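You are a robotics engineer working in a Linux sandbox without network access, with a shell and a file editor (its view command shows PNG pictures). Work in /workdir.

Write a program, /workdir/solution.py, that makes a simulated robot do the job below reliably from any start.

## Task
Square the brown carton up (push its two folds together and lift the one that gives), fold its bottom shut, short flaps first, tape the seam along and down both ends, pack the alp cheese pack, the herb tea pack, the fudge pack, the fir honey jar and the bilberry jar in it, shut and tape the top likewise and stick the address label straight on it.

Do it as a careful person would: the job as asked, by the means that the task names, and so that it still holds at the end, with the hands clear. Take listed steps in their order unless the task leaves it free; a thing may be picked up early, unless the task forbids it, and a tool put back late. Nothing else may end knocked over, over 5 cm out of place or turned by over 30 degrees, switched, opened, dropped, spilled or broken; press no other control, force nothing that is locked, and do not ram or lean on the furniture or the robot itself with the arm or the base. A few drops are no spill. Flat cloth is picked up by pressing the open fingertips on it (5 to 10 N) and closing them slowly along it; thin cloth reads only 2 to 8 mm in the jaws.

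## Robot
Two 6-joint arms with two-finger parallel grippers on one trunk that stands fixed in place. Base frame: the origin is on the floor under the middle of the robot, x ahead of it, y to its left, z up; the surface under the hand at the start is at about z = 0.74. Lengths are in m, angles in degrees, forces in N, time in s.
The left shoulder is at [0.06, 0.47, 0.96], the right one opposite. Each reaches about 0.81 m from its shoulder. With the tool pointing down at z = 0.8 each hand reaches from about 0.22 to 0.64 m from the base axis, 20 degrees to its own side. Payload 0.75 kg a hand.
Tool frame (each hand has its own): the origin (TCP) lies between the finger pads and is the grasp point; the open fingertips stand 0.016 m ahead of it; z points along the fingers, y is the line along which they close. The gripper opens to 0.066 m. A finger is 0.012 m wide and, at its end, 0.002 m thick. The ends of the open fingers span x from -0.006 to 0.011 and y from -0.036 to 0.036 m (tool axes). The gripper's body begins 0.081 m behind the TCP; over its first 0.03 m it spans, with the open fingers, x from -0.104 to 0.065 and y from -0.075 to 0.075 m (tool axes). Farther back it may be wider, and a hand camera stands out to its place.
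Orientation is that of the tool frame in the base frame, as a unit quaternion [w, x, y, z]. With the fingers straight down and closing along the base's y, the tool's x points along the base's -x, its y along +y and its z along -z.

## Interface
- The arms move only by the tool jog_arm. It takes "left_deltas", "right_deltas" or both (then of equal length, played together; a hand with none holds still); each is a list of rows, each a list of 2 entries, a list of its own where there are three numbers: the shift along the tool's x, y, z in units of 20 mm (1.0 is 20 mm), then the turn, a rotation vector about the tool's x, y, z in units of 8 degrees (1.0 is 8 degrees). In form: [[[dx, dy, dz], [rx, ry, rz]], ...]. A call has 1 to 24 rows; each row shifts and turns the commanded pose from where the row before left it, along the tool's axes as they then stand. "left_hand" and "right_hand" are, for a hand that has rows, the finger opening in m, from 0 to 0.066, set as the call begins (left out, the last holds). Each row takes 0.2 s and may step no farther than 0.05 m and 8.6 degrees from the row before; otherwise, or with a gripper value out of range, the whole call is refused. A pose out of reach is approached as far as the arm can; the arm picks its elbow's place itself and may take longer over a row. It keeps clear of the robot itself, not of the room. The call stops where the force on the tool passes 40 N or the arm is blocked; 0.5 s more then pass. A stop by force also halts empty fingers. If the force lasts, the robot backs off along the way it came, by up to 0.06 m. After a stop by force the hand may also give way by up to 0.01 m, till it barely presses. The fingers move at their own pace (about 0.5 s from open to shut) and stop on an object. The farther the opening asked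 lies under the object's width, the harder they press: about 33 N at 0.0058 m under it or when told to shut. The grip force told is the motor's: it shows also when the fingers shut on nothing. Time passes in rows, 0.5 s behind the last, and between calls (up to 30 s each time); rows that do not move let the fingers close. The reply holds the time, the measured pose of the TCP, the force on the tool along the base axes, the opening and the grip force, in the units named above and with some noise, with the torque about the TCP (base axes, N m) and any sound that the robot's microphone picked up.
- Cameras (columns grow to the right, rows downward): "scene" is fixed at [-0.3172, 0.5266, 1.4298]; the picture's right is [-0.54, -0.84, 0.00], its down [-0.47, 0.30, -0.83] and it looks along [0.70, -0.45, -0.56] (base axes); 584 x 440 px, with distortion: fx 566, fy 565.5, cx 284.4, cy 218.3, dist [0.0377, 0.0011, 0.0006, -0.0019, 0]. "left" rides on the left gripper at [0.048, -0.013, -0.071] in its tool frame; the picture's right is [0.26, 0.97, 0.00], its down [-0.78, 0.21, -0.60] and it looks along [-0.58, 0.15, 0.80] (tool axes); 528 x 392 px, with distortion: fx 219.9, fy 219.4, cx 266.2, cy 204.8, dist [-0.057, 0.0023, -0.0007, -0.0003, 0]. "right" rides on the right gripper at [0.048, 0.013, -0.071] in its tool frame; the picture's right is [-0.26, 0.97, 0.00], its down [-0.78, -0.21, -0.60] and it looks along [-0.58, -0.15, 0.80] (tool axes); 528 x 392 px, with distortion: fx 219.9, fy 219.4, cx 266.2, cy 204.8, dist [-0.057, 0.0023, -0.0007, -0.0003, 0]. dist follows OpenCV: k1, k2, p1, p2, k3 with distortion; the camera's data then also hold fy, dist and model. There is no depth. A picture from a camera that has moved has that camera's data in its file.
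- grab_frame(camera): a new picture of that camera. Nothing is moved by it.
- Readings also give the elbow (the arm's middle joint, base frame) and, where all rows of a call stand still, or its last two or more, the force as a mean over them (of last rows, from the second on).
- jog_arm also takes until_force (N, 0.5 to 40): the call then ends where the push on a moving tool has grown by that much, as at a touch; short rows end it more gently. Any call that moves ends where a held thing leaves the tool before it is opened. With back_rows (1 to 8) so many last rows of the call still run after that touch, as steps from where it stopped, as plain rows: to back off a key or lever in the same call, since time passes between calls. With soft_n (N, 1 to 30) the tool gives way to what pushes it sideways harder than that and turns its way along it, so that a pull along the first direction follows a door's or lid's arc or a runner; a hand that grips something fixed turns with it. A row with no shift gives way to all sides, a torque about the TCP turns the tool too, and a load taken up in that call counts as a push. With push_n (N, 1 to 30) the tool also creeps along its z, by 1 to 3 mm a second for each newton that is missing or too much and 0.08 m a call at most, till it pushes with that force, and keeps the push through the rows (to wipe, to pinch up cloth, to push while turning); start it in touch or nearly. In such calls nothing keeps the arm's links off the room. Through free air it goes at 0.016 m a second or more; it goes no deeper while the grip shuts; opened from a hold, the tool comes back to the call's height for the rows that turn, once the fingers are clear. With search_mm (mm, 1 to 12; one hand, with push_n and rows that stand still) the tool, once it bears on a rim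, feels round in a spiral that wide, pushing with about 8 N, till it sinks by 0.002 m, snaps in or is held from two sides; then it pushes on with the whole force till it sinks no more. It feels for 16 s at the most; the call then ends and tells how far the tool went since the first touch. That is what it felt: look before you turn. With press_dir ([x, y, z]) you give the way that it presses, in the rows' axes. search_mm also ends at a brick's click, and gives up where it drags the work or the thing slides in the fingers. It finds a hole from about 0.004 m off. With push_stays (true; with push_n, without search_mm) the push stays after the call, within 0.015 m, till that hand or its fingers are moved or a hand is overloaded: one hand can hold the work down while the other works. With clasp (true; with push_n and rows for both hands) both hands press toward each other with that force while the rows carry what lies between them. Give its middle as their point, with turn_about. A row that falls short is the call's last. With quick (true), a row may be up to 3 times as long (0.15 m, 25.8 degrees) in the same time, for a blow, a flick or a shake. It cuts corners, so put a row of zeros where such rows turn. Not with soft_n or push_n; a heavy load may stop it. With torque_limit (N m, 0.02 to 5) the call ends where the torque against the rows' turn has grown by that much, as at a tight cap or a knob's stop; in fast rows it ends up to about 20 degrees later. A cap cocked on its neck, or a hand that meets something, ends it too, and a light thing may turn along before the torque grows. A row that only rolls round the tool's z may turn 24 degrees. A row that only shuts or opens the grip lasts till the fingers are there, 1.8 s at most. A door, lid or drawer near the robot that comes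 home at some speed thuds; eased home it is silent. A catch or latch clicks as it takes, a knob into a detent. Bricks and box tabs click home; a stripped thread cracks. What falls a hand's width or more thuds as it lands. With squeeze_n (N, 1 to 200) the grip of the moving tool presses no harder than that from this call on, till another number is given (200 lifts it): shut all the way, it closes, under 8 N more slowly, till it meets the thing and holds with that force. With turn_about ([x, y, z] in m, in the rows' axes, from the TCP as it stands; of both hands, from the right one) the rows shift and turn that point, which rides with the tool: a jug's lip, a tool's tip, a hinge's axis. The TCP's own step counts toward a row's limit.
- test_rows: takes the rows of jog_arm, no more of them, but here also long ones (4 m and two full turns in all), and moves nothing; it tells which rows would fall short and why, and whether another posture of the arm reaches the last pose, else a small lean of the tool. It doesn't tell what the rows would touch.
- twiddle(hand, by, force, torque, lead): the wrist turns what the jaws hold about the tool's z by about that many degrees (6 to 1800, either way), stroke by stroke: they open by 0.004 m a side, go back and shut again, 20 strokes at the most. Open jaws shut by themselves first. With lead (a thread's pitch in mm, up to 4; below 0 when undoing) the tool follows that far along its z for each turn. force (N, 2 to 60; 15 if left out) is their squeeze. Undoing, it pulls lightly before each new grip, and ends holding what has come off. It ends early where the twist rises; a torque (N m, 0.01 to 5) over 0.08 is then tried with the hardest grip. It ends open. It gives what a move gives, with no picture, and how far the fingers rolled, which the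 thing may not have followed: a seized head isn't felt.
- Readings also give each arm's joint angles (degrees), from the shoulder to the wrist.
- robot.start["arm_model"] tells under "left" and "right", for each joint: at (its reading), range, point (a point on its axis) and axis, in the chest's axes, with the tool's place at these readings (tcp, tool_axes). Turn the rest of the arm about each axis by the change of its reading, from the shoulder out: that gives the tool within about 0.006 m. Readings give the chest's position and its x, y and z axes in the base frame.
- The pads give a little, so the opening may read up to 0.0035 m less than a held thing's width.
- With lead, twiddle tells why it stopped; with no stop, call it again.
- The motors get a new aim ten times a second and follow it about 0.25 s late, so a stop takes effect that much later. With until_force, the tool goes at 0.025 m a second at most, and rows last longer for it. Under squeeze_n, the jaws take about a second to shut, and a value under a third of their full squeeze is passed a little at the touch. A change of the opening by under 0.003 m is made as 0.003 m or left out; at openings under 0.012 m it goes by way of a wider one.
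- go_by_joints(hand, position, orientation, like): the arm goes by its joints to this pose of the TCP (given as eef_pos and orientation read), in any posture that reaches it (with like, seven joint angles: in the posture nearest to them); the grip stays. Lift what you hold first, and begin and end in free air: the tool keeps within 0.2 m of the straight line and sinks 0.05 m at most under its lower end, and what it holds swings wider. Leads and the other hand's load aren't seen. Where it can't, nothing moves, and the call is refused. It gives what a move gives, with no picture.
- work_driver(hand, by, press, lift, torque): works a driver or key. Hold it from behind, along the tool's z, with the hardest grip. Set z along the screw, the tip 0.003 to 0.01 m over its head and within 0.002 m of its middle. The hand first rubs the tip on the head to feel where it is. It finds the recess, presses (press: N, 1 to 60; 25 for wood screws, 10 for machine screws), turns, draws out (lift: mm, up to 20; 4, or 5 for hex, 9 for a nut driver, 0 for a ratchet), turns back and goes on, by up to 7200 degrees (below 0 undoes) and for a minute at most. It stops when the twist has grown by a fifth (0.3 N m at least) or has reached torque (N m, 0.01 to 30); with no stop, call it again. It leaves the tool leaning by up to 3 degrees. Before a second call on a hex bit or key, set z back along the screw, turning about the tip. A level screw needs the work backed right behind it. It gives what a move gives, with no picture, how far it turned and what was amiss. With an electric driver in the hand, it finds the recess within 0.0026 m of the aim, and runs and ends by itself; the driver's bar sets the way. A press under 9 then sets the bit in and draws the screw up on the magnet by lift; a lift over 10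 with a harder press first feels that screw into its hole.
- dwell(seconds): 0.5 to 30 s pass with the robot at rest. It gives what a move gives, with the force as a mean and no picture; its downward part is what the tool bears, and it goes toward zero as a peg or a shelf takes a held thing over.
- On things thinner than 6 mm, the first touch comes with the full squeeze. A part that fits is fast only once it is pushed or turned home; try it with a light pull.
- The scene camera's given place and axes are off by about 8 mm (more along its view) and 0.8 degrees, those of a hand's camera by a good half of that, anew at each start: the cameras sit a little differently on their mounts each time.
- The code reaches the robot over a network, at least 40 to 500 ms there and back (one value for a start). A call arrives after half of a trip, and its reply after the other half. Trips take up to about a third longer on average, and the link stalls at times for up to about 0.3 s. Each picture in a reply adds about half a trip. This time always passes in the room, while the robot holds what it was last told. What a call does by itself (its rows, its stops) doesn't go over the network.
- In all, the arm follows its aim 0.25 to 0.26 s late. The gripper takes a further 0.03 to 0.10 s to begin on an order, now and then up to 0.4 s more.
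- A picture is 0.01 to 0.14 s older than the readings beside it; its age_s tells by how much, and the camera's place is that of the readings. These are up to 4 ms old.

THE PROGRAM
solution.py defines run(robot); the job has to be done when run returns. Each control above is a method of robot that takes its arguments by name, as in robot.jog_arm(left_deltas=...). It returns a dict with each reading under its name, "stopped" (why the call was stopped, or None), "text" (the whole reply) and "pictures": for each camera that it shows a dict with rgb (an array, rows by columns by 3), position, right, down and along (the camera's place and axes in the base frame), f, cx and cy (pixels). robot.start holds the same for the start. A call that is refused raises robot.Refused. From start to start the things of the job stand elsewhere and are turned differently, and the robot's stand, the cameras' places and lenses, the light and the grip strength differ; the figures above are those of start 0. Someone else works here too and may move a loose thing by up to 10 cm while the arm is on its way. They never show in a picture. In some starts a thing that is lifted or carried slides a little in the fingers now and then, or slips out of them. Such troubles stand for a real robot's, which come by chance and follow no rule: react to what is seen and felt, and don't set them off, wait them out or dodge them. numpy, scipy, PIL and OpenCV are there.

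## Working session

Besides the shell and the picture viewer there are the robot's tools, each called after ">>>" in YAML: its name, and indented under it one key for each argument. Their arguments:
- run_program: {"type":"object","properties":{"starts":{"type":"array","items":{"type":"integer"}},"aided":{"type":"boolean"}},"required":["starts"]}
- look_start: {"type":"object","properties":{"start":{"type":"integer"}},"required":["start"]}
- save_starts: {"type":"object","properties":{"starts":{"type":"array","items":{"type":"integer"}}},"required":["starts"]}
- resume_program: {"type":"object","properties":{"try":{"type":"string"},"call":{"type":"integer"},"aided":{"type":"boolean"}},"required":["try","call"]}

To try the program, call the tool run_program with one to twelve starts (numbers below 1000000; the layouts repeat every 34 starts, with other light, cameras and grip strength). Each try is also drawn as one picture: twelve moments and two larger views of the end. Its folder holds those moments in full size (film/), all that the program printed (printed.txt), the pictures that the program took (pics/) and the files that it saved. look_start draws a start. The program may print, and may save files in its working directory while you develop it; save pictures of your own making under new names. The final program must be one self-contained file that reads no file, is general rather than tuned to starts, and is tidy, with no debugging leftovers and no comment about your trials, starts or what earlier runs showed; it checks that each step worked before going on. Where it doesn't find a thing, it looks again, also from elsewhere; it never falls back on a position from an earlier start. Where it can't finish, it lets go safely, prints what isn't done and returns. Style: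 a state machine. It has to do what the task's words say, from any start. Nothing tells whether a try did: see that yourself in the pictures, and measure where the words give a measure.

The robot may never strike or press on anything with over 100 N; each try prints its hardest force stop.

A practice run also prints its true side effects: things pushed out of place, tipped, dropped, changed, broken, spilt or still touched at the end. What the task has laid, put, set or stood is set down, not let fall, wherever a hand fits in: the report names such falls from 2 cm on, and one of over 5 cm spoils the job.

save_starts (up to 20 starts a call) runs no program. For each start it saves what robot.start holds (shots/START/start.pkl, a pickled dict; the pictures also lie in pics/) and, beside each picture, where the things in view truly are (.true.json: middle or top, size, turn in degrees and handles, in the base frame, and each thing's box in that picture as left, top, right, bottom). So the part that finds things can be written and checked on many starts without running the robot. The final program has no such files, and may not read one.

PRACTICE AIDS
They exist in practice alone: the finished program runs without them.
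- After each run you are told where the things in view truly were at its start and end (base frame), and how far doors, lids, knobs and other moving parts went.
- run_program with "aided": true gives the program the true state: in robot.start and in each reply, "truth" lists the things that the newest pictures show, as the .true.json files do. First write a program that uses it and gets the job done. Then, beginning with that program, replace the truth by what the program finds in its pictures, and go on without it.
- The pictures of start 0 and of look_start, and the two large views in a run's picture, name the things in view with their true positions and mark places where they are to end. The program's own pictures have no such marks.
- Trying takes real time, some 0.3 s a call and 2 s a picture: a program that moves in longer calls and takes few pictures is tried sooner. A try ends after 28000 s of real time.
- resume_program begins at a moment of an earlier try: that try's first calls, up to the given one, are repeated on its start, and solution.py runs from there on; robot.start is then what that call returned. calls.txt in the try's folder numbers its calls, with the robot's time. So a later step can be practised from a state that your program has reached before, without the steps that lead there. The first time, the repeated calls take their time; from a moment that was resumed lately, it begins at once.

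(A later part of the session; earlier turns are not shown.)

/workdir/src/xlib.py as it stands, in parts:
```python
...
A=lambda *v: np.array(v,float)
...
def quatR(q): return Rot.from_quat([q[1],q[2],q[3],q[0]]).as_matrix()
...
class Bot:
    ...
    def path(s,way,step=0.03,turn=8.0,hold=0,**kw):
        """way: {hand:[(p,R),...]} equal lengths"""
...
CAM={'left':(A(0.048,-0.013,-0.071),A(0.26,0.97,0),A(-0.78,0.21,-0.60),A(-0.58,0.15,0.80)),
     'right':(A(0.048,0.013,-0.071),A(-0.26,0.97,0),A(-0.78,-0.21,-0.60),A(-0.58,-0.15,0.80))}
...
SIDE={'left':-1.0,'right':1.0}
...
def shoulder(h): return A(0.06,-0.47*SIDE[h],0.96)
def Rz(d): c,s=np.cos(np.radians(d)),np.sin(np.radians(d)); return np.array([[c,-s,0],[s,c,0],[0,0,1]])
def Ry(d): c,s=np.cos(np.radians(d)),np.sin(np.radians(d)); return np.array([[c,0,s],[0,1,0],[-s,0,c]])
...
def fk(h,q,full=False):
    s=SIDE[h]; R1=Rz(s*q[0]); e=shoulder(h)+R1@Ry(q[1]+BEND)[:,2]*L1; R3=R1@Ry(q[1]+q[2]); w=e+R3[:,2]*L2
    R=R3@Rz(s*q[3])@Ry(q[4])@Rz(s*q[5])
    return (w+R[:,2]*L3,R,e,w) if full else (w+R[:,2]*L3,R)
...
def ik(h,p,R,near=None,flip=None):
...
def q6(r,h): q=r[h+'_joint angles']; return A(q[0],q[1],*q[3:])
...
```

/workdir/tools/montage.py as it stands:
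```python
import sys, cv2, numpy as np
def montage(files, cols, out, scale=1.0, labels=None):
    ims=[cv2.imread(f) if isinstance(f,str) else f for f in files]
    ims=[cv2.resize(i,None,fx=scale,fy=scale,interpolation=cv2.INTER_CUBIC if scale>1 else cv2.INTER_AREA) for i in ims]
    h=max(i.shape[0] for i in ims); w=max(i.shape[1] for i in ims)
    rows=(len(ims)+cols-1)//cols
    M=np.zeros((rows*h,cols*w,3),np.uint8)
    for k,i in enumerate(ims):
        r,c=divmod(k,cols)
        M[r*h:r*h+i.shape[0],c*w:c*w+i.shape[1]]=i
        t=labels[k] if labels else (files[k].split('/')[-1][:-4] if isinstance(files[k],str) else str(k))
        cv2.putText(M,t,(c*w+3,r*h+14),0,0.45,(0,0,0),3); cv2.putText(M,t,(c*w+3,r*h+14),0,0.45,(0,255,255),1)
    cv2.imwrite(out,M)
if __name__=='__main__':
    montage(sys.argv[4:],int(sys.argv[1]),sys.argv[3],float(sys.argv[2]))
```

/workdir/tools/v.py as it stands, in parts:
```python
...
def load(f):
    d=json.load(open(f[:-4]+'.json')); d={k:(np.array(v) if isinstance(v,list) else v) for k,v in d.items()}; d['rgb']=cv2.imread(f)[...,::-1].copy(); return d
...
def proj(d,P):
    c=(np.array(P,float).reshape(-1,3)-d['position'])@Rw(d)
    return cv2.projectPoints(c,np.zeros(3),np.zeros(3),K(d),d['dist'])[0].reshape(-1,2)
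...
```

>>> run_program:
  starts: [1,3,6]
  aided: true

```text
start 1: the program ran to its end; ended at 175 s after 92 calls; force stops 0; side effects: none; picture: runs/006_start1/film.png
truly, at the start (base frame, m): brown carton middle [0.418, 0.085, 0.742], turned -90.0 degrees; alp cheese pack middle [0.353, 0.302, 0.761], turned 19.0 degrees; brown carton inside top [0.368, 0.085, 0.828], turned -90.0 degrees; herb tea pack middle [0.52, 0.42, 0.762], turned -135.0 degrees; fudge pack middle [0.486, 0.273, 0.756], turned 155.0 degrees; fir honey jar middle [0.382, 0.494, 0.764], turned -117.0 degrees; bilberry jar middle [0.268, 0.436, 0.764], turned 41.0 degrees; address label middle [0.393, -0.45, 0.815], turned -90.0 degrees; brown carton back bottom flap middle [0.319, -0.085, 0.752], turned to 0.0 degrees (shut 90.0, open 0.0); brown carton back wall middle [0.418, -0.085, 0.752], turned to 178.0 degrees (shut 90.0, open 0.0); brown carton front bottom flap middle [0.319, 0.085, 0.742], turned to 0.0 degrees (shut 90.0, open 0.0); brown carton left bottom flap middle [0.323, 0.12, 0.749], turned to 0.0 degrees (shut 90.0, open 0.0); brown carton left wall middle [0.418, 0.12, 0.749], turned to 2.0 degrees (shut 90.0, open 0.0); brown carton back top flap middle [0.517, -0.085, 0.752], turned to 0.0 degrees (shut 90.0, open 0.0); brown carton front top flap middle [0.517, 0.085, 0.742], turned to 0.0 degrees (shut 90.0, open 0.0); brown carton left top flap middle [0.513, 0.12, 0.749], turned to 0.0 degrees (shut 90.0, open 0.0)
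truly, at the end (base frame, m): brown carton middle [0.418, 0.085, 0.742], turned -90.0 degrees; alp cheese pack middle [0.353, 0.302, 0.761], turned 19.0 degrees; brown carton inside top [0.368, 0.085, 0.828], turned -90.0 degrees; herb tea pack middle [0.52, 0.42, 0.762], turned -135.0 degrees; fudge pack middle [0.486, 0.273, 0.756], turned 155.0 degrees; fir honey jar middle [0.382, 0.494, 0.764], turned -117.0 degrees; bilberry jar middle [0.268, 0.436, 0.764], turned 41.0 degrees; address label middle [0.393, -0.45, 0.815], turned -90.0 degrees; label feeder middle [0.419, -0.45, 0.777], turned -90.0 degrees; red tape gun middle [0.432, -0.293, 0.769], turned 5.0 degrees
truly, parts that move: brown carton back bottom flap turns from 90 (shut) to 0 (open) degrees: 0 at the start, 0 to 0 on the way, 0 at the end; brown carton back wall turns from 90 (shut) to 0 (open) degrees: 178 at the start, 178 to 178 on the way, 178 at the end; brown carton front bottom flap turns from 90 (shut) to 0 (open) degrees: 0 at the start, 0 to 0 on the way, 0 at the end; brown carton left bottom flap turns from 90 (shut) to 0 (open) degrees: 0 at the start, 0 to 0 on the way, 0 at the end; brown carton left wall turns from 90 (shut) to 0 (open) degrees: 2 at the start, 2 to 2 on the way, 2 at the end; brown carton back top flap turns from 90 (shut) to 0 (open) degrees: 0 at the start, 0 to 0 on the way, 0 at the end; brown carton front top flap turns from 90 (shut) to 0 (open) degrees: 0 at the start, 0 to 0 on the way, 0 at the end; brown carton left top flap turns from 90 (shut) to 0 (open) degrees: 0 at the start, 0 to 0 on the way, 0 at the end
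done

start 3: the program ran to its end; ended at 138 s after 92 calls; force stops 0; side effects: none; picture: runs/006_start3/film.png
truly, at the start (base frame, m): brown carton middle [0.468, -0.015, 0.742], turned -90.0 degrees; alp cheese pack middle [0.333, 0.167, 0.761], turned 174.0 degrees; brown carton inside top [0.418, -0.015, 0.828], turned -90.0 degrees; herb tea pack middle [0.388, 0.36, 0.762], turned 97.0 degrees; fudge pack middle [0.648, 0.151, 0.756], turned 177.0 degrees; fir honey jar middle [0.596, 0.253, 0.764], turned 78.0 degrees; bilberry jar middle [0.526, 0.28, 0.764], turned 0.0 degrees; address label middle [0.443, -0.55, 0.815], turned -90.0 degrees; brown carton left bottom flap middle [0.373, 0.02, 0.749], turned to 0.0 degrees (shut 90.0, open 0.0); brown carton left wall middle [0.468, 0.02, 0.749], turned to 2.0 degrees (shut 90.0, open 0.0); brown carton front bottom flap middle [0.369, -0.015, 0.742], turned to 0.0 degrees (shut 90.0, open 0.0); brown carton back bottom flap middle [0.369, -0.185, 0.752], turned to 0.0 degrees (shut 90.0, open 0.0); brown carton left top flap middle [0.563, 0.02, 0.749], turned to 0.0 degrees (shut 90.0, open 0.0); brown carton right bottom flap middle [0.373, -0.22, 0.745], turned to -0.0 degrees (shut 90.0, open 0.0); brown carton front top flap middle [0.567, -0.015, 0.742], turned to 0.0 degrees (shut 90.0, open 0.0); brown carton back wall middle [0.468, -0.185, 0.752], turned to 178.0 degrees (shut 90.0, open 0.0)
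truly, at the end (base frame, m): brown carton middle [0.468, -0.015, 0.742], turned -90.0 degrees; alp cheese pack middle [0.333, 0.167, 0.761], turned 174.0 degrees; brown carton inside top [0.418, -0.015, 0.828], turned -90.0 degrees; herb tea pack middle [0.388, 0.36, 0.762], turned 97.0 degrees; fudge pack middle [0.648, 0.151, 0.756], turned 177.0 degrees; fir honey jar middle [0.596, 0.253, 0.764], turned 78.0 degrees; bilberry jar middle [0.526, 0.28, 0.764], turned 0.0 degrees; address label middle [0.443, -0.55, 0.815], turned -90.0 degrees; label feeder middle [0.469, -0.55, 0.777], turned -90.0 degrees; red tape gun middle [0.482, -0.393, 0.769], turned 5.0 degrees; brown carton right bottom flap middle [0.373, -0.22, 0.745], turned to -0.0 degrees (shut 90.0, open 0.0); brown carton back bottom flap middle [0.369, -0.185, 0.752], turned to 0.0 degrees (shut 90.0, open 0.0); brown carton back wall middle [0.468, -0.185, 0.752], turned to 178.0 degrees (shut 90.0, open 0.0)
truly, parts that move: brown carton left bottom flap turns from 90 (shut) to 0 (open) degrees: 0 at the start, 0 to 0 on the way, 0 at the end; brown carton left wall turns from 90 (shut) to 0 (open) degrees: 2 at the start, 2 to 2 on the way, 2 at the end; brown carton front bottom flap turns from 90 (shut) to 0 (open) degrees: 0 at the start, 0 to 0 on the way, 0 at the end; brown carton back bottom flap turns from 90 (shut) to 0 (open) degrees: 0 at the start, 0 to 0 on the way, 0 at the end; brown carton left top flap turns from 90 (shut) to 0 (open) degrees: 0 at the start, 0 to 0 on the way, 0 at the end; brown carton right bottom flap turns from 90 (shut) to 0 (open) degrees: -0 at the start, -0 to -0 on the way, -0 at the end; brown carton front top flap turns from 90 (shut) to 0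 (open) degrees: 0 at the start, 0 to 0 on the way, 0 at the end; brown carton back wall turns from 90 (shut) to 0 (open) degrees: 178 at the start, 178 to 178 on the way, 178 at the end
done

start 6: the program ran to its end; ended at 158 s after 92 calls; force stops 0; side effects: none; picture: runs/006_start6/film.png
truly, at the start (base frame, m): brown carton middle [0.405, 0.048, 0.742], turned -78.0 degrees; alp cheese pack middle [0.362, 0.257, 0.761], turned 44.0 degrees; brown carton inside top [0.356, 0.038, 0.828], turned -78.0 degrees; herb tea pack middle [0.461, 0.297, 0.762], turned 86.0 degrees; fudge pack middle [0.639, 0.366, 0.756], turned 135.0 degrees; fir honey jar middle [0.365, 0.404, 0.764], turned 97.0 degrees; bilberry jar middle [0.533, 0.424, 0.764], turned -3.0 degrees; address label middle [0.413, -0.53, 0.815], turned -83.0 degrees; brown carton front bottom flap middle [0.308, 0.028, 0.742], turned to 0.0 degrees (shut 90.0, open 0.0); brown carton back bottom flap middle [0.343, -0.139, 0.752], turned to 0.0 degrees (shut 90.0, open 0.0); brown carton left bottom flap middle [0.305, 0.063, 0.749], turned to 0.0 degrees (shut 90.0, open 0.0); brown carton back wall middle [0.44, -0.119, 0.752], turned to 178.0 degrees (shut 90.0, open 0.0); brown carton left wall middle [0.398, 0.082, 0.749], turned to 2.0 degrees (shut 90.0, open 0.0); brown carton right bottom flap middle [0.354, -0.172, 0.745], turned to -0.0 degrees (shut 90.0, open 0.0); brown carton right wall middle [0.447, -0.153, 0.745], turned to 2.0 degrees (shut 90.0, open 0.0); brown carton front top flap middle [0.502, 0.068, 0.742], turned to 0.0 degrees (shut 90.0, open 0.0)
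truly, at the end (base frame, m): brown carton middle [0.405, 0.048, 0.742], turned -78.0 degrees; alp cheese pack middle [0.362, 0.257, 0.761], turned 44.0 degrees; brown carton inside top [0.356, 0.038, 0.828], turned -78.0 degrees; herb tea pack middle [0.461, 0.297, 0.762], turned 86.0 degrees; fudge pack middle [0.639, 0.366, 0.756], turned 135.0 degrees; fir honey jar middle [0.365, 0.404, 0.764], turned 97.0 degrees; bilberry jar middle [0.533, 0.424, 0.764], turned -3.0 degrees; address label middle [0.413, -0.53, 0.815], turned -83.0 degrees; label feeder middle [0.439, -0.527, 0.777], turned -83.0 degrees; red tape gun middle [0.463, -0.345, 0.769], turned -7.0 degrees; brown carton right bottom flap middle [0.354, -0.172, 0.745], turned to -0.0 degrees (shut 90.0, open 0.0); brown carton back bottom flap middle [0.343, -0.139, 0.752], turned to 0.0 degrees (shut 90.0, open 0.0)
truly, parts that move: brown carton front bottom flap turns from 90 (shut) to 0 (open) degrees: 0 at the start, 0 to 0 on the way, 0 at the end; brown carton back bottom flap turns from 90 (shut) to 0 (open) degrees: 0 at the start, 0 to 0 on the way, 0 at the end; brown carton left bottom flap turns from 90 (shut) to 0 (open) degrees: 0 at the start, 0 to 0 on the way, 0 at the end; brown carton back wall turns from 90 (shut) to 0 (open) degrees: 178 at the start, 178 to 178 on the way, 178 at the end; brown carton left wall turns from 90 (shut) to 0 (open) degrees: 2 at the start, 2 to 2 on the way, 2 at the end; brown carton right bottom flap turns from 90 (shut) to 0 (open) degrees: -0 at the start, -0 to -0 on the way, -0 at the end; brown carton right wall turns from 90 (shut) to 0 (open) degrees: 2 at the start, 2 to 2 on the way, 2 at the end; brown carton front top flap turns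 from 90 (shut) to 0 (open) degrees: 0 at the start, 0 to 0 on the way, 0 at the end
done
```

```bash
cd /workdir; ls runs; python3 tools/montage.py 6 0.55 tmp/m.png $(ls runs/*start6/pics/*_left.png | sed -n '2,13p') $(ls runs/*start6/pics/*_right.png | sed -n '2,13p')
```

```text
003_start1
004_start1
005_start1
006_start1
006_start3
006_start6
```

View /workdir/tmp/m.png

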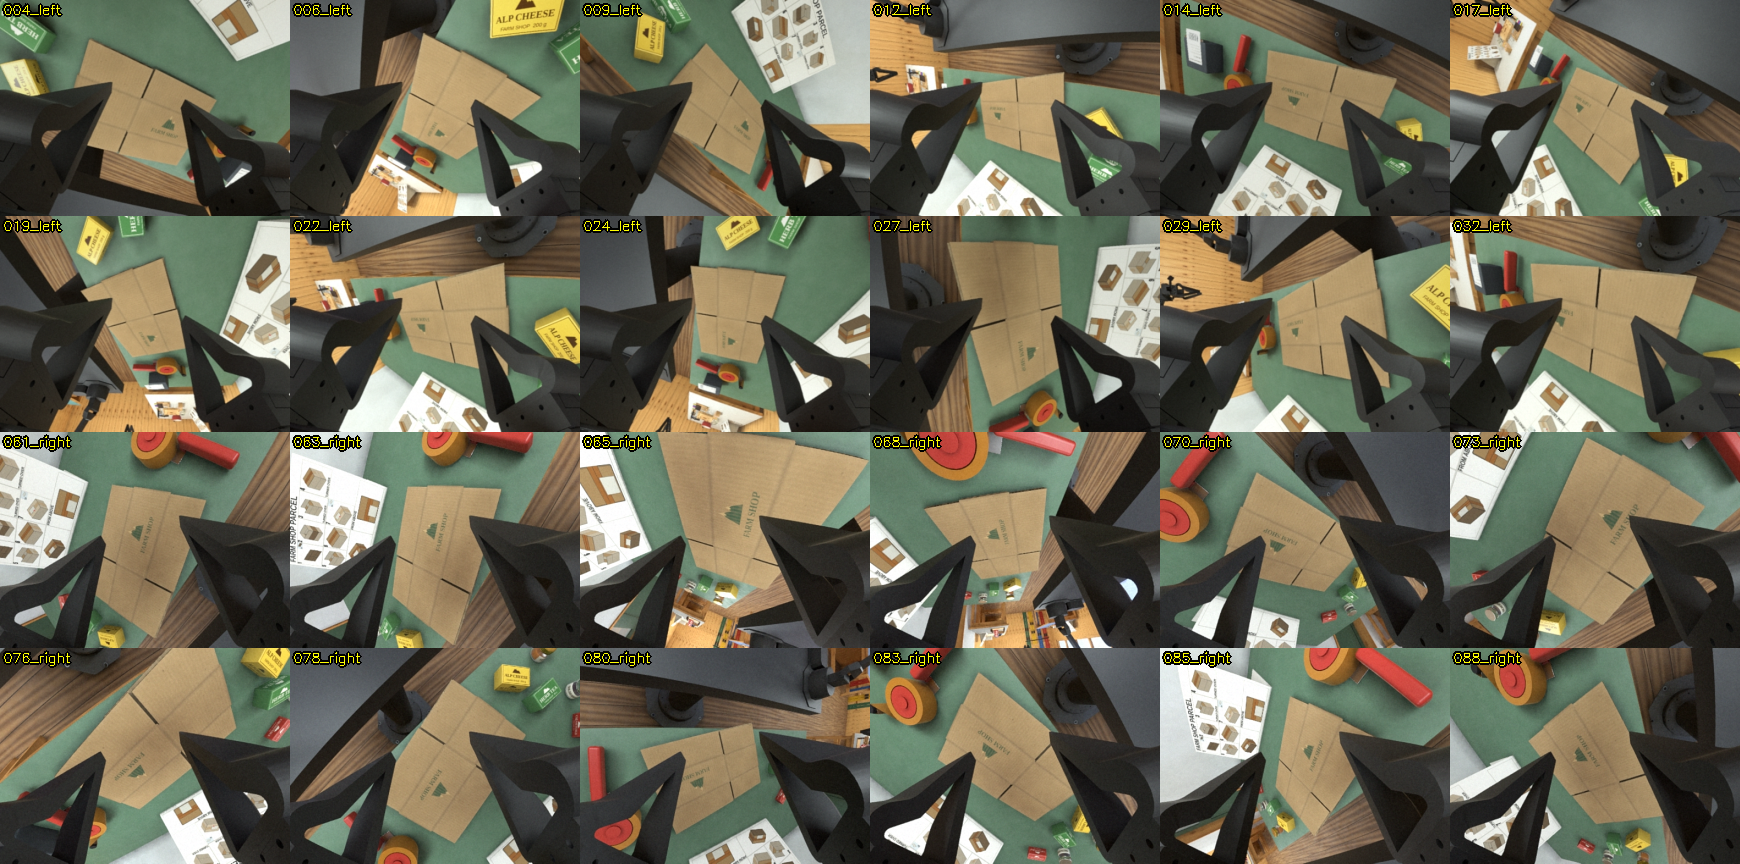

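```bash
cd /workdir; cat >> src/xlib.py <<'E'
def jac(h,q):
    s=SIDE[h]; p,R,e,w=fk(h,q,True); R1=Rz(s*q[0]); R3=R1@Ry(q[1]+q[2])
    ax=[s*Z,R1[:,1],R1[:,1],s*R3[:,2],(R3@Rz(s*q[3]))[:,1],s*R[:,2]]; pt=[shoulder(h),shoulder(h),e,w,w,w]
    return np.array([np.r_[np.cross(a,p-o),a] for a,o in zip(ax,pt)]).T
E
cat > tmp/a.py <<'E'
exec(open('src/xlib.py').read())
for st in (1,3,6):
  L=pickle.load(open(f'runs/006_start{st}/log.pkl','rb'))
  for h in('left','right'):
    E=[];T=[];M=[]; qp=None
    for e in L:
        if 'cmd' not in e or h+'_mean force' not in e['read']: continue
        r=e['read']; q=q6(r,h); qc,_=ik(h,*e['cmd'][h],q); qm,_=ik(h,A(*r[h+'_eef_pos']),quatR(r[h+'_orientation']),q)
        if qp is not None and np.abs(q-qp).max()>3:
            E.append(qc-qm); T.append(-jac(h,q).T@np.r_[r[h+'_mean force'],r[h+'_moment']]); M.append(np.sign(q-qp))
        qp=q
    E=np.array(E);T=np.array(T);M=np.array(M)
    print(st,h,len(E))
    for j in range(6):
        k=np.polyfit(np.radians(E[:,j]),T[:,j],1); print('  ',j,'kp',k.round(2),'res',np.std(T[:,j]-np.polyval(k,np.radians(E[:,j]))).round(3),'e+',np.median(E[M[:,j]>0,j]).round(2),'e-',np.median(E[M[:,j]<0,j]).round(2),'T+',np.median(T[M[:,j]>0,j]).round(2),'T-',np.median(T[M[:,j]<0,j]).round(2),'maxe',np.abs(E[:,j]).max().round(2))
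E
python3 tmp/a.py
```

```text
1 left 22
   0 kp [-9.51  0.13] res 0.508 e+ 0.06 e- -0.05 T+ 0.3 T- 0.18 maxe 0.41
   1 kp [-3.68 -0.34] res 0.162 e+ 0.14 e- -1.2 T+ -0.37 T- -0.26 maxe 1.77
   2 kp [47.69 -0.14] res 1.031 e+ 0.32 e- -0.24 T+ 0.97 T- -1.37 maxe 1.76
   3 kp [-1.37 -0.05] res 0.152 e+ 0.43 e- 0.19 T+ -0.13 T- -0.03 maxe 0.74
   4 kp [-30.6   -0.18] res 0.903 e+ -0.12 e- 0.05 T+ -0.96 T- 0.72 maxe 0.79
   5 kp [0.85 0.  ] res 0.025 e+ 0.04 e- -0.12 T+ 0.02 T- -0.01 maxe 0.96
1 right 22
   0 kp [30.44 -0.09] res 0.379 e+ 0.17 e- 0.09 T+ 0.24 T- -0.1 maxe 0.49
   1 kp [-4.66 -0.3 ] res 0.34 e+ 1.09 e- -0.68 T+ -0.47 T- -0.14 maxe 1.42
   2 kp [130.06   0.63] res 0.604 e+ 0.12 e- -0.87 T+ 1.24 T- -1.51 maxe 1.39
   3 kp [0.93 0.04] res 0.171 e+ -0.41 e- -0.03 T+ -0.0 T- 0.04 maxe 2.68
   4 kp [-33.04  -0.27] res 0.813 e+ 0.22 e- -0.1 T+ -0.77 T- 0.54 maxe 0.66
   5 kp [ 1.51 -0.  ] res 0.019 e+ 0.25 e- 0.0 T+ 0.02 T- -0.01 maxe 2.4
3 left 22
   0 kp [11.29 -0.08] res 0.619 e+ 0.11 e- -0.08 T+ -0.26 T- -0.16 maxe 0.55
   1 kp [-2.22 -0.16] res 0.451 e+ 0.65 e- -1.41 T+ -0.33 T- -0.17 maxe 2.67
   2 kp [100.24  -0.28] res 0.894 e+ 0.51 e- -0.26 T+ 1.21 T- -1.48 maxe 2.06
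   3 kp [1.91 0.03] res 0.229 e+ 0.25 e- -0.07 T+ 0.09 T- 0.07 maxe 0.91
   4 kp [-129.72   -0.87] res 0.881 e+ -0.21 e- -0.49 T+ -1.08 T- 0.84 maxe 1.25
   5 kp [0.03 0.  ] res 0.025 e+ 0.02 e- -0.03 T+ 0.01 T- -0.01 maxe 0.51
3 right 22
   0 kp [20.44  0.  ] res 0.384 e+ 0.19 e- 0.09 T+ 0.17 T- -0.01 maxe 0.78
   1 kp [ 1.26 -0.12] res 0.353 e+ 0.42 e- -1.15 T+ -0.22 T- -0.04 maxe 1.76
   2 kp [154.84  -0.35] res 0.738 e+ 0.39 e- -0.21 T+ 1.17 T- -1.38 maxe 0.75
   3 kp [ 1.1  -0.02] res 0.14 e+ -0.15 e- -0.34 T+ -0.07 T- -0.02 maxe 1.21
   4 kp [-71.95  -0.39] res 0.744 e+ -0.21 e- -0.37 T+ -0.5 T- 0.32 maxe 0.62
   5 kp [ 2.15 -0.01] res 0.025 e+ 0.3 e- -0.03 T+ 0.02 T- -0.02 maxe 1.15
6 left 22
   0 kp [-6.37  0.19] res 0.317 e+ 0.03 e- -0.15 T+ 0.27 T- 0.13 maxe 0.79
   1 kp [-2.76 -0.33] res 0.277 e+ 0.22 e- -1.0 T+ -0.58 T- -0.2 maxe 1.65
   2 kp [50.95 -0.13] res 1.145 e+ 0.17 e- -0.31 T+ 1.04 T- -1.47 maxe 1.42
   3 kp [-4.04 -0.03] res 0.149 e+ 0.47 e- 0.28 T+ -0.1 T- -0.0 maxe 0.92
   4 kp [24.88 -0.12] res 0.903 e+ -0.18 e- 0.13 T+ -1.15 T- 0.7 maxe 1.12
   5 kp [0.02 0.01] res 0.02 e+ -0.1 e- -0.45 T+ 0.01 T- 0.01 maxe 0.89
6 right 22
   0 kp [24.8   0.02] res 0.338 e+ 0.07 e- 0.28 T+ 0.13 T- -0.05 maxe 0.55
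   1 kp [ 2.85 -0.2 ] res 0.363 e+ 1.06 e- -0.53 T+ -0.21 T- -0.26 maxe 1.27
   2 kp [104.13   0.67] res 0.691 e+ 0.05 e- -0.82 T+ 0.98 T- -1.09 maxe 1.51
   3 kp [-1.56 -0.01] res 0.124 e+ -0.1 e- -0.07 T+ -0.03 T- -0.01 maxe 1.99
   4 kp [-36.91   0.11] res 0.702 e+ 0.41 e- -0.07 T+ -0.02 T- 0.39 maxe 1.01
   5 kp [0.64 0.  ] res 0.025 e+ 0.13 e- 0.03 T+ 0.0 T- -0.01 maxe 1.74
```

```bash
cd /workdir; cat > tmp/b.py <<'E'
exec(open('src/xlib.py').read())
import sys; sys.path.insert(0,'tools')
from v import *
from scipy.optimize import least_squares
from scipy.ndimage import map_coordinates
TR={1:(0.418,0.085,-90),3:(0.468,-0.015,-90),6:(0.405,0.048,-78)}
def segs(st):
    x,y,yaw=TR[st]; R=Rz(yaw); O=A(x,y,0.74)
    # u along length (to the right), v across (away from robot)
    S=[]
    for sv in(-1,1):
        S.append((A(-0.115,sv*0.1385,0.005),A(0.045,sv*0.1385,0.011),A(0,sv,0),A(0,sv*0.003,-0.005)))
        S.append((A(0.055,sv*0.1415,0.014),A(0.285,sv*0.1415,0.014),A(0,sv,0),A(0,0,-0.010)))
    S.append((A(-0.12,-0.05,0.007),A(-0.12,0.05,0.007),A(-1,0,0),A(0,0,-0.006)))
    S.append((A(0.29,-0.05,0.014),A(0.29,0.05,0.014),A(1,0,0),A(0,0,-0.007)))
    for sv in(-1,1):
        S.append((A(-0.1175,sv*0.06,0.007),A(-0.1175,sv*0.135,0.007),A(-1,0,0),A(0,0,-0.006)))
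        S.append((A(0.2875,sv*0.06,0.014),A(0.2875,sv*0.135,0.014),A(1,0,0),A(0,0,-0.007)))
    P=[];N=[];D=[]
    for a,b,n,dz in S:
        k=int(np.linalg.norm(b-a)/0.005)
        for t in np.linspace(0,1,k): P.append(O+R@(a+(b-a)*t)); N.append(R@n); D.append(R@dz)
    return np.array(P),np.array(N),np.array(D)
def moved(d,x):
    e=dict(d); R=Rot.from_rotvec(x[:3]).as_matrix()
    for k in('right','down','along'): e[k]=R@d[k]
    e['position']=d['position']+x[3:]; return e
def fit(d,st):
    im=cv2.GaussianBlur(d['rgb'].astype(np.float32),(0,0),0.7); s=im.sum(2)+1
    a=(im[...,0]-im[...,1])/s; ok=s>110
    P0,N,D=segs(st); x=np.zeros(6)
    for it,rad in enumerate((28,20,12,6,4,3)):
        e=moved(d,x); P=P0+D*(((e['position']-P0)*N).sum(1)>0)[:,None]
        T=np.cross(Z,N); u=proj(e,P); t=proj(e,P+T*0.001)-u; t/=np.linalg.norm(t,axis=1)[:,None]; n=np.c_[t[:,1],-t[:,0]]; n*=np.sign(((proj(e,P+N*0.001)-u)*n).sum(1))[:,None]
        ks=np.arange(-rad-3,rad+3.1,0.5); Q=u[:,None]+n[:,None]*ks[None,:,None]
        v=map_coordinates(a,[Q[...,1],Q[...,0]],order=1,cval=np.nan); o=map_coordinates(s,[Q[...,1],Q[...,0]],order=1)>110
        good=(v[:,:-12]>0.03)&(v[:,12:]<-0.03)&o[:,:-12]&o[:,12:]
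        g=np.where(good,v[:,5:-7]-v[:,7:-5],-1); g=np.nan_to_num(g,nan=-1); j=g.argmax(1); m=g.max(1)>0.01
        tgt=u+n*ks[6:-6][j][:,None]
        if m.sum()<40: return None
        f=lambda x:np.r_[((proj(moved(d,x),P[m])-tgt[m])*n[m]).sum(1),x[:3]/0.06,x[3:]/(0.01 if it<3 else 0.02)]
        r=least_squares(f,x,loss='cauchy',f_scale=max(rad/6,0.5),x_scale=0.01); x=r.x
    return x,m.sum(),np.median(np.abs(r.fun))
out=[]
for st in (1,3,6):
  L=pickle.load(open(f'runs/006_start{st}/log.pkl','rb'))
  for e in L:
    if e.get('cam') in('left','right'):
        r=fit(e['pic'],st)
        if r is None: continue
        h=e['cam']; p=A(*e['read'][h+'_eef_pos']); R=quatR(e['read'][h+'_orientation'])
        x=r[0]; dR=Rot.from_rotvec(x[:3]).as_matrix(); tip=e['pic']['position']+x[3:]+dR@(p-e['pic']['position'])-p
        out.append((st,h,q6(e['read'],h),x,r[1],r[2],e['pic']['position'],p,R))
        if st==1: print(st,h[0],q6(e['read'],h).round(0),'rot tool',np.degrees(R.T@x[:3]).round(1),'base',np.degrees(x[:3]).round(1),'cam',(x[3:]*1000).round(0),'tcp',(tip*1000).round(0),r[1],r[2].round(2))
pickle.dump(out,open('tmp/camerr.pkl','wb'))
E
python3 tmp/b.py | tr -s ' '
```

```text
1 l [ 44. 34. 57. -13. 77. -107.] rot tool [-1.9 -1.9 -0.6] base [-2.6 0.8 -0.2] cam [-5. 5. 0.] tcp [-7. 1. 2.] 181 0.32
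1 l [ 31. 9. 105. 24. 72. -46.] rot tool [ 2.2 -2.8 -0.3] base [-3.3 1.2 0.9] cam [ 7. 4. -1.] tcp [6. 1. 2.] 211 0.03
1 l [ 69. 34. 53. -30. 113. -36.] rot tool [ 2.9 -2.4 1.8] base [-1.6 3.8 -0.5] cam [10. 10. -2.] tcp [ 5. 7. -4.] 216 0.44
1 l [ 84. 8. 115. -58. 76. -22.] rot tool [ 3.1 -1.1 -0.4] base [0.2 2.8 1.8] cam [ 3. 6. -3.] tcp [ 1. 8. -5.] 171 0.47
1 l [ 20. -7. 117. 46. 81. -5.] rot tool [ 3.7 -0.7 0.2] base [-3.6 0.4 1.1] cam [5. 6. 1.] tcp [6. 2. 4.] 215 0.01
1 l [54. 21. 65. 19. 81. 63.] rot tool [ 2.1 3.3 -0.3] base [-2.7 2.9 -0.4] cam [ 7. 10. 8.] tcp [3. 6. 6.] 200 0.02
1 l [ 25. -4. 115. 58. 72. 23.] rot tool [ 3.6 0.9 -0.3] base [-3.4 0.6 1.3] cam [6. 6. 3.] tcp [6. 3. 6.] 203 0.02
1 l [ 23. 28. 58. 8. 97. -86.] rot tool [-0.3 -3.7 0.7] base [-3.6 0.9 -0.4] cam [ 3. 4. -5.] tcp [ 2. 1. -1.] 226 0.1
1 l [ 55. 44. 47. -21. 86. -102.] rot tool [-1. -2.9 -0.1] base [-2. 2.3 -0.2] cam [ 2. 4. -2.] tcp [-1. 1. -1.] 182 0.03
1 l [ 36. -3. 123. 46. 55. -8.] rot tool [ 3. -0.8 -1.2] base [-2.9 1.1 1.3] cam [6. 6. 3.] tcp [6. 3. 4.] 207 0.02
1 l [ 28. 18. 71. 11. 100. -58.] rot tool [ 1.8 -3.4 1. ] base [-3.6 1.5 -0.3] cam [ 6. 5. -5.] tcp [ 4. 1. -1.] 223 0.03
1 l [ 74. 36. 68. -32. 95. -14.] rot tool [ 3.5 -0.9 0.6] base [-0.8 3.5 0.7] cam [5. 6. 1.] tcp [ 0. 6. -1.] 215 0.06
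1 l [ 32. 58. 35. 34. 112. -31.] rot tool [ 3. -2.2 1.9] base [-3.8 1.7 0.1] cam [8. 6. 0.] tcp [6. 2. 5.] 169 0.02
1 l [ 16. 29. 92. 52. 92. -23.] rot tool [ 3.6 -1.6 0.9] base [-3.6 0.3 1.6] cam [8. 7. 1.] tcp [10. 4. 5.] 209 0.01
1 l [ 42. 12. 112. 44. 47. 18.] rot tool [ 3. 0.5 -1.7] base [-2.8 1.3 1.6] cam [6. 7. 4.] tcp [5. 5. 5.] 197 0.01
1 l [ 36. 26. 68. 2. 94. -62.] rot tool [ 1.6 -3.4 0.7] base [-3.2 2.1 -0.1] cam [ 6. 5. -3.] tcp [ 4. 1. -0.] 216 0.01
1 l [ 38. -18. 113. -0. 75. -51.] rot tool [ 1.7 -2.5 -0.8] base [-2.6 1.7 0.2] cam [ 2. 0. -2.] tcp [ 1. -2. 0.] 226 0.01
1 l [ 24. 60. 45. 65. 108. 34.] rot tool [3.5 2.2 1.9] base [-4.2 1.3 1. ] cam [10. 12. 3.] tcp [9. 7. 7.] 182 0.03
1 l [ 30. 15. 110. 31. 59. -55.] rot tool [ 1.6 -2.8 -1. ] base [-2.9 0.9 1.4] cam [6. 4. 0.] tcp [7. 1. 4.] 174 0.05
1 l [ 70. 34. 59. -25. 105. -11.] rot tool [ 3.5 -0.6 1.1] base [-1.1 3.6 0. ] cam [6. 6. 2.] tcp [ 1. 4. -1.] 228 0.02
1 l [ 10. -14. 132. 52. 79. -23.] rot tool [ 3.4 -1.7 0.1] base [-3.5 -0.2 1.4] cam [7. 5. 0.] tcp [9. 3. 4.] 213 0.02
1 l [ 66. 31. 56. -3. 109. 21.] rot tool [3.5 1.1 1.5] base [-1.8 3.4 -0.4] cam [6. 7. 5.] tcp [1. 5. 3.] 190 0.02
1 r [ 69. 12. 110. -37. 61. -12.] rot tool [-2.5 0.7 2.1] base [ 0.2 1.9 -2.7] cam [-3. 2. -8.] tcp [ -4. 0. -10.] 235 0.46
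1 r [ 73. 31. 74. -21. 83. 10.] rot tool [-2. 1.5 1.4] base [-0. 2.1 -2. ] cam [-3. 6. -7.] tcp [-5. 5. -9.] 183 0.03
1 r [ 26. 37. 43. 1. 99. -102.] rot tool [ 0.5 -1.9 0.9] base [ 1.8 0.8 -0.9] cam [-10. -3. -13.] tcp [-10. -0. -11.] 216 0.42
1 r [ 69. 22. 93. -25. 70. -1.] rot tool [-2.3 1. 1.6] base [ 0.1 2. -2.2] cam [-4. 4. -7.] tcp [-5. 2. -8.] 186 0.13
1 r [ 27. 26. 92. 38. 83. -29.] rot tool [-2.2 -0.4 1.4] base [ 1. 1.9 -1.4] cam [3. 9. 4.] tcp [ 2. 10. 5.] 196 0.46
1 r [ 72. 17. 96. -44. 76. -41.] rot tool [-2. -0.9 1.5] base [ 0.7 1.6 -2. ] cam [ -0. -8. -13.] tcp [ -2. -8. -13.] 191 0.01
1 r [ 77. 19. 98. -49. 77. -28.] rot tool [-2.7 -0.3 1.2] base [ 0.3 2. -2.3] cam [ 2. -5. -10.] tcp [ 0. -6. -12.] 233 0.4
1 r [ 40. 18. 102. 2. 37. -85.] rot tool [-0.5 -0.7 2.8] base [ 1. 1.5 -2.2] cam [-5. 1. -9.] tcp [-4. 2. -7.] 182 0.49
1 r [ 23. 14. 93. 13. 75. -91.] rot tool [-0.1 -1.7 1.6] base [ 1.3 0.9 -1.6] cam [-8. 3. -6.] tcp [-8. 4. -4.] 211 0.48
1 r [ 45. 13. 87. 11. 84. -17.] rot tool [-2.4 0.2 1.3] base [ 0.8 2.3 -1.3] cam [-0. 8. -2.] tcp [-2. 9. -2.] 192 0.05
1 r [ 57. 35. 63. -27. 76. -84.] rot tool [-1. -1.6 1.8] base [ 0.9 1.7 -1.8] cam [ -2. -6. -11.] tcp [ -4. -5. -11.] 177 0.07
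1 r [65. 20. 93. -5. 49. 81.] rot tool [0.1 1.6 2.9] base [ 0.7 2.2 -2.3] cam [10. 9. -2.] tcp [ 7. 7. -4.] 184 0.08
1 r [47. 30. 64. 29. 82. 73.] rot tool [-0.3 2.4 2.1] base [ 0.9 2.7 -1.5] cam [13. 8. -2.] tcp [ 9. 9. -2.] 180 0.02
1 r [32. 9. 91. 39. 87. 8.] rot tool [-2.4 1. 1.4] base [ 1.4 2.4 -1. ] cam [8. 8. 3.] tcp [ 5. 10. 3.] 217 0.29
1 r [62. 31. 61. -8. 98. -2.] rot tool [-2.5 1. 0.7] base [ 0.3 2.5 -1.3] cam [ 0. 6. -5.] tcp [-3. 5. -6.] 189 0.07
1 r [ 65. -9. 138. -70. 40. -17.] rot tool [-2. 0.2 2.5] base [ 0.7 1.8 -2.6] cam [ 2. -3. -11.] tcp [ 3. -4. -12.] 226 0.03
1 r [ 64. 13. 95. -21. 76. -15.] rot tool [-2.6 0.5 1.6] base [ 0.3 2.2 -2.1] cam [-2. 5. -7.] tcp [-4. 4. -8.] 214 0.44
1 r [ 64. 13. 92. -18. 76. -17.] rot tool [-2.8 0.5 1.6] base [ 0.2 2.5 -1.9] cam [-2. 5. -5.] tcp [-3. 4. -7.] 224 0.39
1 r [51. 19. 79. 16. 84. 2.] rot tool [-2.4 1.2 1.5] base [ 0.5 2.8 -1.2] cam [ 3. 10. 2.] tcp [ 0. 10. 1.] 201 0.08
1 r [ 28. 4. 114. 20. 26. -135.] rot tool [ 0.4 -0.4 3. ] base [ 1.8 1.3 -2.1] cam [ -1. -4. -13.] tcp [ 0. -2. -11.] 209 0.17
1 r [ 60. 15. 92. -14. 78. -18.] rot tool [-2.6 0.3 1.5] base [ 0.4 2.3 -1.9] cam [-2. 4. -6.] tcp [-4. 4. -7.] 216 0.41
1 r [ 51. 2. 118. -39. 32. -72.] rot tool [-1.2 -0.6 3. ] base [ 1.1 1.7 -2.6] cam [ -0. -5. -12.] tcp [ 0. -4. -11.] 202 0.04
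```

```bash
cd /workdir; cat > tmp/c.py <<'E'
exec(open('src/xlib.py').read())
from scipy.optimize import least_squares
out=pickle.load(open('tmp/camerr.pkl','rb'))
def grav(h,q):
    p,R,e,w=fk(h,q,True); J=jac(h,q); s=shoulder(h); t=np.zeros(6)
    for m,c,n in((0.8,(s+e)/2,2),(0.7,(e+w)/2,3),(0.75,w+0.1*R[:,2],6)):
        for j in range(n):
            t[j]+=(J[:3,j]+np.cross(J[3:,j],c-p))@A(0,0,-9.81*m)
    return t
for mode in(0,1):
 print('mode',mode)
 for st in(1,3,6):
  for h in('left','right'):
    D=[o for o in out if o[0]==st and o[1]==h and o[4]>120]
    G=[grav(h,o[2]) for o in D]
    def res(x):
        r=[]
        for o,g in zip(D,G):
            q=o[2]; p0,R0=fk(h,q); dq=x[:6].copy()
            if mode: dq[1:5]+=x[12:16]*g[1:5]
            p,R=fk(h,q+dq); c=CAM[h][0]
            dR=R@Rot.from_rotvec(np.radians(x[6:9])).as_matrix()@R0.T; dp=p+R@(c+x[9:12]/1000)-p0-R0@c
            er=Rot.from_matrix(dR).as_rotvec()-o[3][:3]; ep=dp-o[3][3:]
            r+=[*(np.degrees(er)/0.3),*(ep*1000/1.5)]
        return np.r_[r,x[:6]/5,x[6:9]/0.5,x[9:12]/3,x[12:]/2]
    s=least_squares(res,np.zeros(16),loss='soft_l1'); r=s.fun[:6*len(D)].reshape(-1,6)
    print(st,h[0],len(D),'dq',s.x[:6].round(1),'camr',s.x[6:9].round(1),'camp',s.x[9:12].round(1),'sag',s.x[12:].round(2),'res',(np.median(np.abs(r),0)*1.48*A(.3,.3,.3,1.5,1.5,1.5)).round(2))
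E
python3 tmp/c.py | tr -s ' '
```

```text
mode 0
1 l 22 dq [-1.4 -0.4 0.5 3.6 -0.1 -1.7] camr [-0.2 0.4 -0. ] camp [ 0. 4.4 -1.2] sag [0. 0. 0. 0.] res [0.53 0.4 0.38 2.83 2.03 1.74]
1 r 22 dq [-0.9 0.7 -0.6 2.3 0.4 0.4] camr [ 0. 0.3 -0.1] camp [-3.8 5.7 2.9] sag [0. 0. 0. 0.] res [0.18 0.36 0.2 2.12 0.9 1.8 ]
3 l 22 dq [-0.4 -0.1 0.5 0.7 -0.4 1.9] camr [ 0.1 -0.7 -0. ] camp [ 2.8 0.7 -5.1] sag [0. 0. 0. 0.] res [0.21 0.17 0.18 1.7 1.28 0.88]
3 r 22 dq [-0.5 0.7 -0.3 1.7 -0.9 1.9] camr [-0.5 -0.2 -0. ] camp [-0.5 2.4 -5.9] sag [0. 0. 0. 0.] res [0.27 0.29 0.31 2.05 2.21 1.56]
6 l 22 dq [ 0.5 -1.4 1.3 -0.4 -1.8 -3.3] camr [ 0.2 -0.2 0.1] camp [ 4.5 -1.9 -3.5] sag [0. 0. 0. 0.] res [0.24 0.18 0.34 2.3 1.57 1. ]
6 r 22 dq [-1.1 1.7 -2. 2.2 2.6 -1.1] camr [ 0.1 0.1 -0.1] camp [ 3.8 5. -3.7] sag [0. 0. 0. 0.] res [0.67 0.47 0.37 2.07 3.76 1.97]
mode 1
1 l 22 dq [-1.5 0.1 1.4 3.5 -0.1 -1.8] camr [-0.2 0.2 -0. ] camp [ 0. 3.9 -1.3] sag [-0.06 -0.35 -0.19 -0.61] res [0.39 0.32 0.35 2.18 2.2 1.43]
1 r 22 dq [-0.9 1.1 -1.9 2.3 0.4 0.4] camr [ 0. 0.3 -0.1] camp [-3.7 5.7 2.8] sag [-0.07 0.4 -0.02 -0.49] res [0.21 0.31 0.21 2.2 0.71 1.67]
3 l 22 dq [-0.4 0.1 0.4 0.7 -0.4 1.9] camr [ 0.1 -0.8 -0. ] camp [ 2.8 0.6 -5.3] sag [-0.02 0.02 -0.15 -0.63] res [0.21 0.15 0.17 1.79 1.28 0.98]
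3 r 22 dq [-0.5 1. -1.1 1.7 -1. 1.9] camr [-0.5 -0.2 -0. ] camp [-0.4 2.4 -6.1] sag [-0.04 0.26 -0.08 -0.37] res [0.28 0.27 0.31 2.04 2.07 1.41]
6 l 22 dq [ 0.5 -1.3 1. -0.3 -1.7 -3.3] camr [ 0.2 -0.2 0.1] camp [ 4.6 -1.9 -3.3] sag [-0.01 0.06 0.58 0.16] res [0.23 0.23 0.23 2. 1.49 0.98]
6 r 22 dq [-1.1 2.7 -3.3 2.2 2.6 -1.1] camr [ 0.1 0.1 -0.1] camp [ 4. 4.9 -4.1] sag [-0.15 0.4 -0.14 -0.11] res [0.64 0.38 0.38 1.82 3.98 1.12]
```

```bash
cd /workdir; cat > tmp/a.py <<'E'
exec(open('src/xlib.py').read())
for st,h in ((3,'left'),(1,'right')):
    L=pickle.load(open(f'runs/006_start{st}/log.pkl','rb'))
    qp=None; pc=None
    for e in L:
        if 'cmd' not in e or h+'_mean force' not in e['read']: continue
        r=e['read']; q=q6(r,h); qc,_=ik(h,*e['cmd'][h],q); qm,_=ik(h,A(*r[h+'_eef_pos']),quatR(r[h+'_orientation']),q)
        if qp is not None and np.abs(q-qp).max()>3:
            w=Rot.from_matrix(e['cmd'][h][1]@pc[1].T).as_rotvec(); qb,_=ik(h,pc[0]+(e['cmd'][h][0]-pc[0])*0.9,Rot.from_rotvec(w*0.9).as_matrix()@pc[1],q)
            print(q.round(0),'v',(qc-qb).round(1),'e',(qc-qm).round(1),'T',(-jac(h,q).T@np.r_[r[h+'_mean force'],r[h+'_moment']]).round(1))
        qp=q; pc=e['cmd'][h]
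E
python3 tmp/a.py | tr -s ' ' | awk 'NR<=12 || (NR>22 && NR<35)'
```

```text
[ 79. 24. 88. -58. 77. -33.] v [ 3. 0.4 2.8 -8. 0.2 0.2] e [ 0. 0.4 0.6 0.1 -0.2 -0. ] T [ 0. 0.7 0.6 0.3 0.2 -0. ]
[32. 9. 98. 48. 75. 6.] v [-4.6 -3.3 8. 10.9 -4.3 1.7] e [ 0. -1.3 0.2 0.1 -0.3 0.1] T [ 0.7 -0.2 1.3 -0.3 1. 0. ]
[34. 11. 94. 58. 68. 32.] v [ 0.4 0.3 -0.4 0.9 -1.1 2.6] e [ 0.4 0.7 -0.3 0.4 -0.6 -0.1] T [-0.6 -0.1 -1.4 0.5 -1. 0. ]
[43. 13. 99. 43. 55. 3.] v [ 0.9 0.1 0.9 -1.5 -1.9 -2.7] e [ 0.1 0.8 0.4 0.1 -0.4 -0.3] T [ 0.1 0.9 0.9 -0.3 0.1 -0. ]
[25. 42. 64. 56. 92. -7.] v [-1.2 3.7 -5.3 1.1 4. 0.8] e [-0.2 0.2 0.2 0.2 -0.2 -0.4] T [-0.7 -0. -1.1 0.4 -1. 0. ]
[47. 30. 83. 37. 52. 31.] v [ 2.7 -0.2 -0. -4. -2.7 6.6] e [ 0.3 -1.8 0.5 -0.3 -0.4 0.3] T [ 0.7 -0.1 1.6 -0.2 1.1 -0. ]
[ 45. 2. 92. -2. 75. -43.] v [-0.2 -3.8 2.4 -3.3 -0.3 -8.6] e [-0.1 -1.2 0.5 -0.1 -0.3 0.1] T [-0.2 0.3 1.4 -0.1 1. -0. ]
[ 38. 29. 84. 29. 64. -43.] v [-0.6 3.3 -1.7 3.3 -0.5 -0.3] e [-0.2 0.9 -0.7 0.1 -0.3 -0.2] T [-0.6 -0.5 -1.7 0.2 -1.1 -0. ]
[ 26. 1. 116. 56. 68. -14.] v [-1.2 -3.4 3.2 2.4 0.3 3.6] e [ 0.3 -1.3 0.3 -0. -0.4 0.4] T [ 0.6 -0.4 1.1 -0.3 1. 0. ]
[44. 25. 93. 50. 52. -5.] v [ 1.4 2.9 -3.4 -1.4 -0.7 1.6] e [ 0.6 0.6 -0.5 -0.2 -0.7 0.5] T [-0.5 -0.1 -1.3 0.2 -0.9 -0. ]
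[56. 35. 70. 12. 63. 12.] v [ 1.2 1.3 -2.4 -3.2 1.7 1. ] e [ 0.2 0.5 -0.2 0.3 -0.3 0.1] T [-0.2 -0.4 -1.6 0.1 -1.2 0.1]
[ 40. 36. 65. 21. 79. -45.] v [-1.5 0.8 -1.6 0.2 2.4 -5.1] e [-0. 0.7 -0.7 0.3 0.2 0. ] T [-0.4 -0.6 -1.8 0.2 -1.3 -0. ]
[ 69. 12. 110. -37. 61. -12.] v [ 3. 5.2 -3.3 -3.6 -2. -4.6] e [ 0.3 1.3 -0.9 -0.3 -0.1 -0.3] T [ 0.4 -0.3 -1.4 -0.3 -0.8 -0. ]
[ 73. 31. 74. -21. 83. 10.] v [ 0.2 2. -3.9 1.5 2.2 2.4] e [ 0.1 1. -0.8 0.4 0.2 -0.1] T [ 0.6 -0.5 -1.6 -0. -1. 0. ]
[ 26. 37. 43. 1. 99. -102.] v [ -3.9 6.5 -13.2 1.6 8.4 -9.9] e [ 0.5 0.6 -0.5 -0.8 0. 0.2] T [-0. -1. -2. 0. -1.6 0. ]
[ 69. 22. 93. -25. 70. -1.] v [ 4.4 2.5 -0.9 -1.6 1.8 10.1] e [ 0.2 1.4 -0.7 -0.1 0.3 0.2] T [ 0.2 -0.3 -0.9 -0.2 -0.4 -0. ]
[ 27. 26. 92. 38. 83. -29.] v [-3.8 1.7 -0.3 5.1 3. -1.2] e [-0. 0.8 -0.6 -0.5 -0. 0.3] T [-0.5 -0.1 -1.3 0.3 -0.8 -0. ]
[ 72. 17. 96. -44. 76. -41.] v [ 3.9 -1.1 3.9 -8.6 -2.1 -0.6] e [ 0.1 -0.8 0.1 0.1 -0.1 -0.4] T [-0.7 -0. 1.5 0.3 1. -0. ]
[ 77. 19. 98. -49. 77. -28.] v [ 0.5 0.5 0.1 -0.5 0.3 1.4] e [0.2 1.2 0.3 0.1 0.3 0.1] T [-0. 0.6 0.6 0.3 0.2 0. ]
[ 40. 18. 102. 2. 37. -85.] v [ -3.8 1.8 -1.7 9.5 -0.4 -10.2] e [ 0.1 1.2 -1.4 -0.7 0.4 0.6] T [-0.1 -0.3 -1.5 0. -0.9 0. ]
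[ 23. 14. 93. 13. 75. -91.] v [-1.8 0. -1.3 0.5 3.8 -0.1] e [ 0.3 -0.6 -1. -0.8 0.3 0.6] T [ 0. -1. -0.8 0.1 -0. 0. ]
[ 45. 13. 87. 11. 84. -17.] v [ 2. 0.5 -1.3 0.3 1.1 7.2] e [ 0.5 0.7 -1. -0.3 0.1 0.8] T [ 0. -0.7 -1.3 0.2 -0.5 0. ]
[ 57. 35. 63. -27. 76. -84.] v [ 0.5 0.8 0.4 -3.2 -3.9 -6.7] e [-0.1 1. -0.7 -0.2 -0.4 -0.5] T [ 0.7 -0.6 -1.8 -0.2 -1.4 -0. ]
[65. 20. 93. -5. 49. 81.] v [ 2.5 -2.4 5.1 -2.6 -6.3 20.1] e [ 0. -0.9 0.3 0.2 -0.4 -0.2] T [-0.1 -0. 1.5 -0. 1. -0. ]
```

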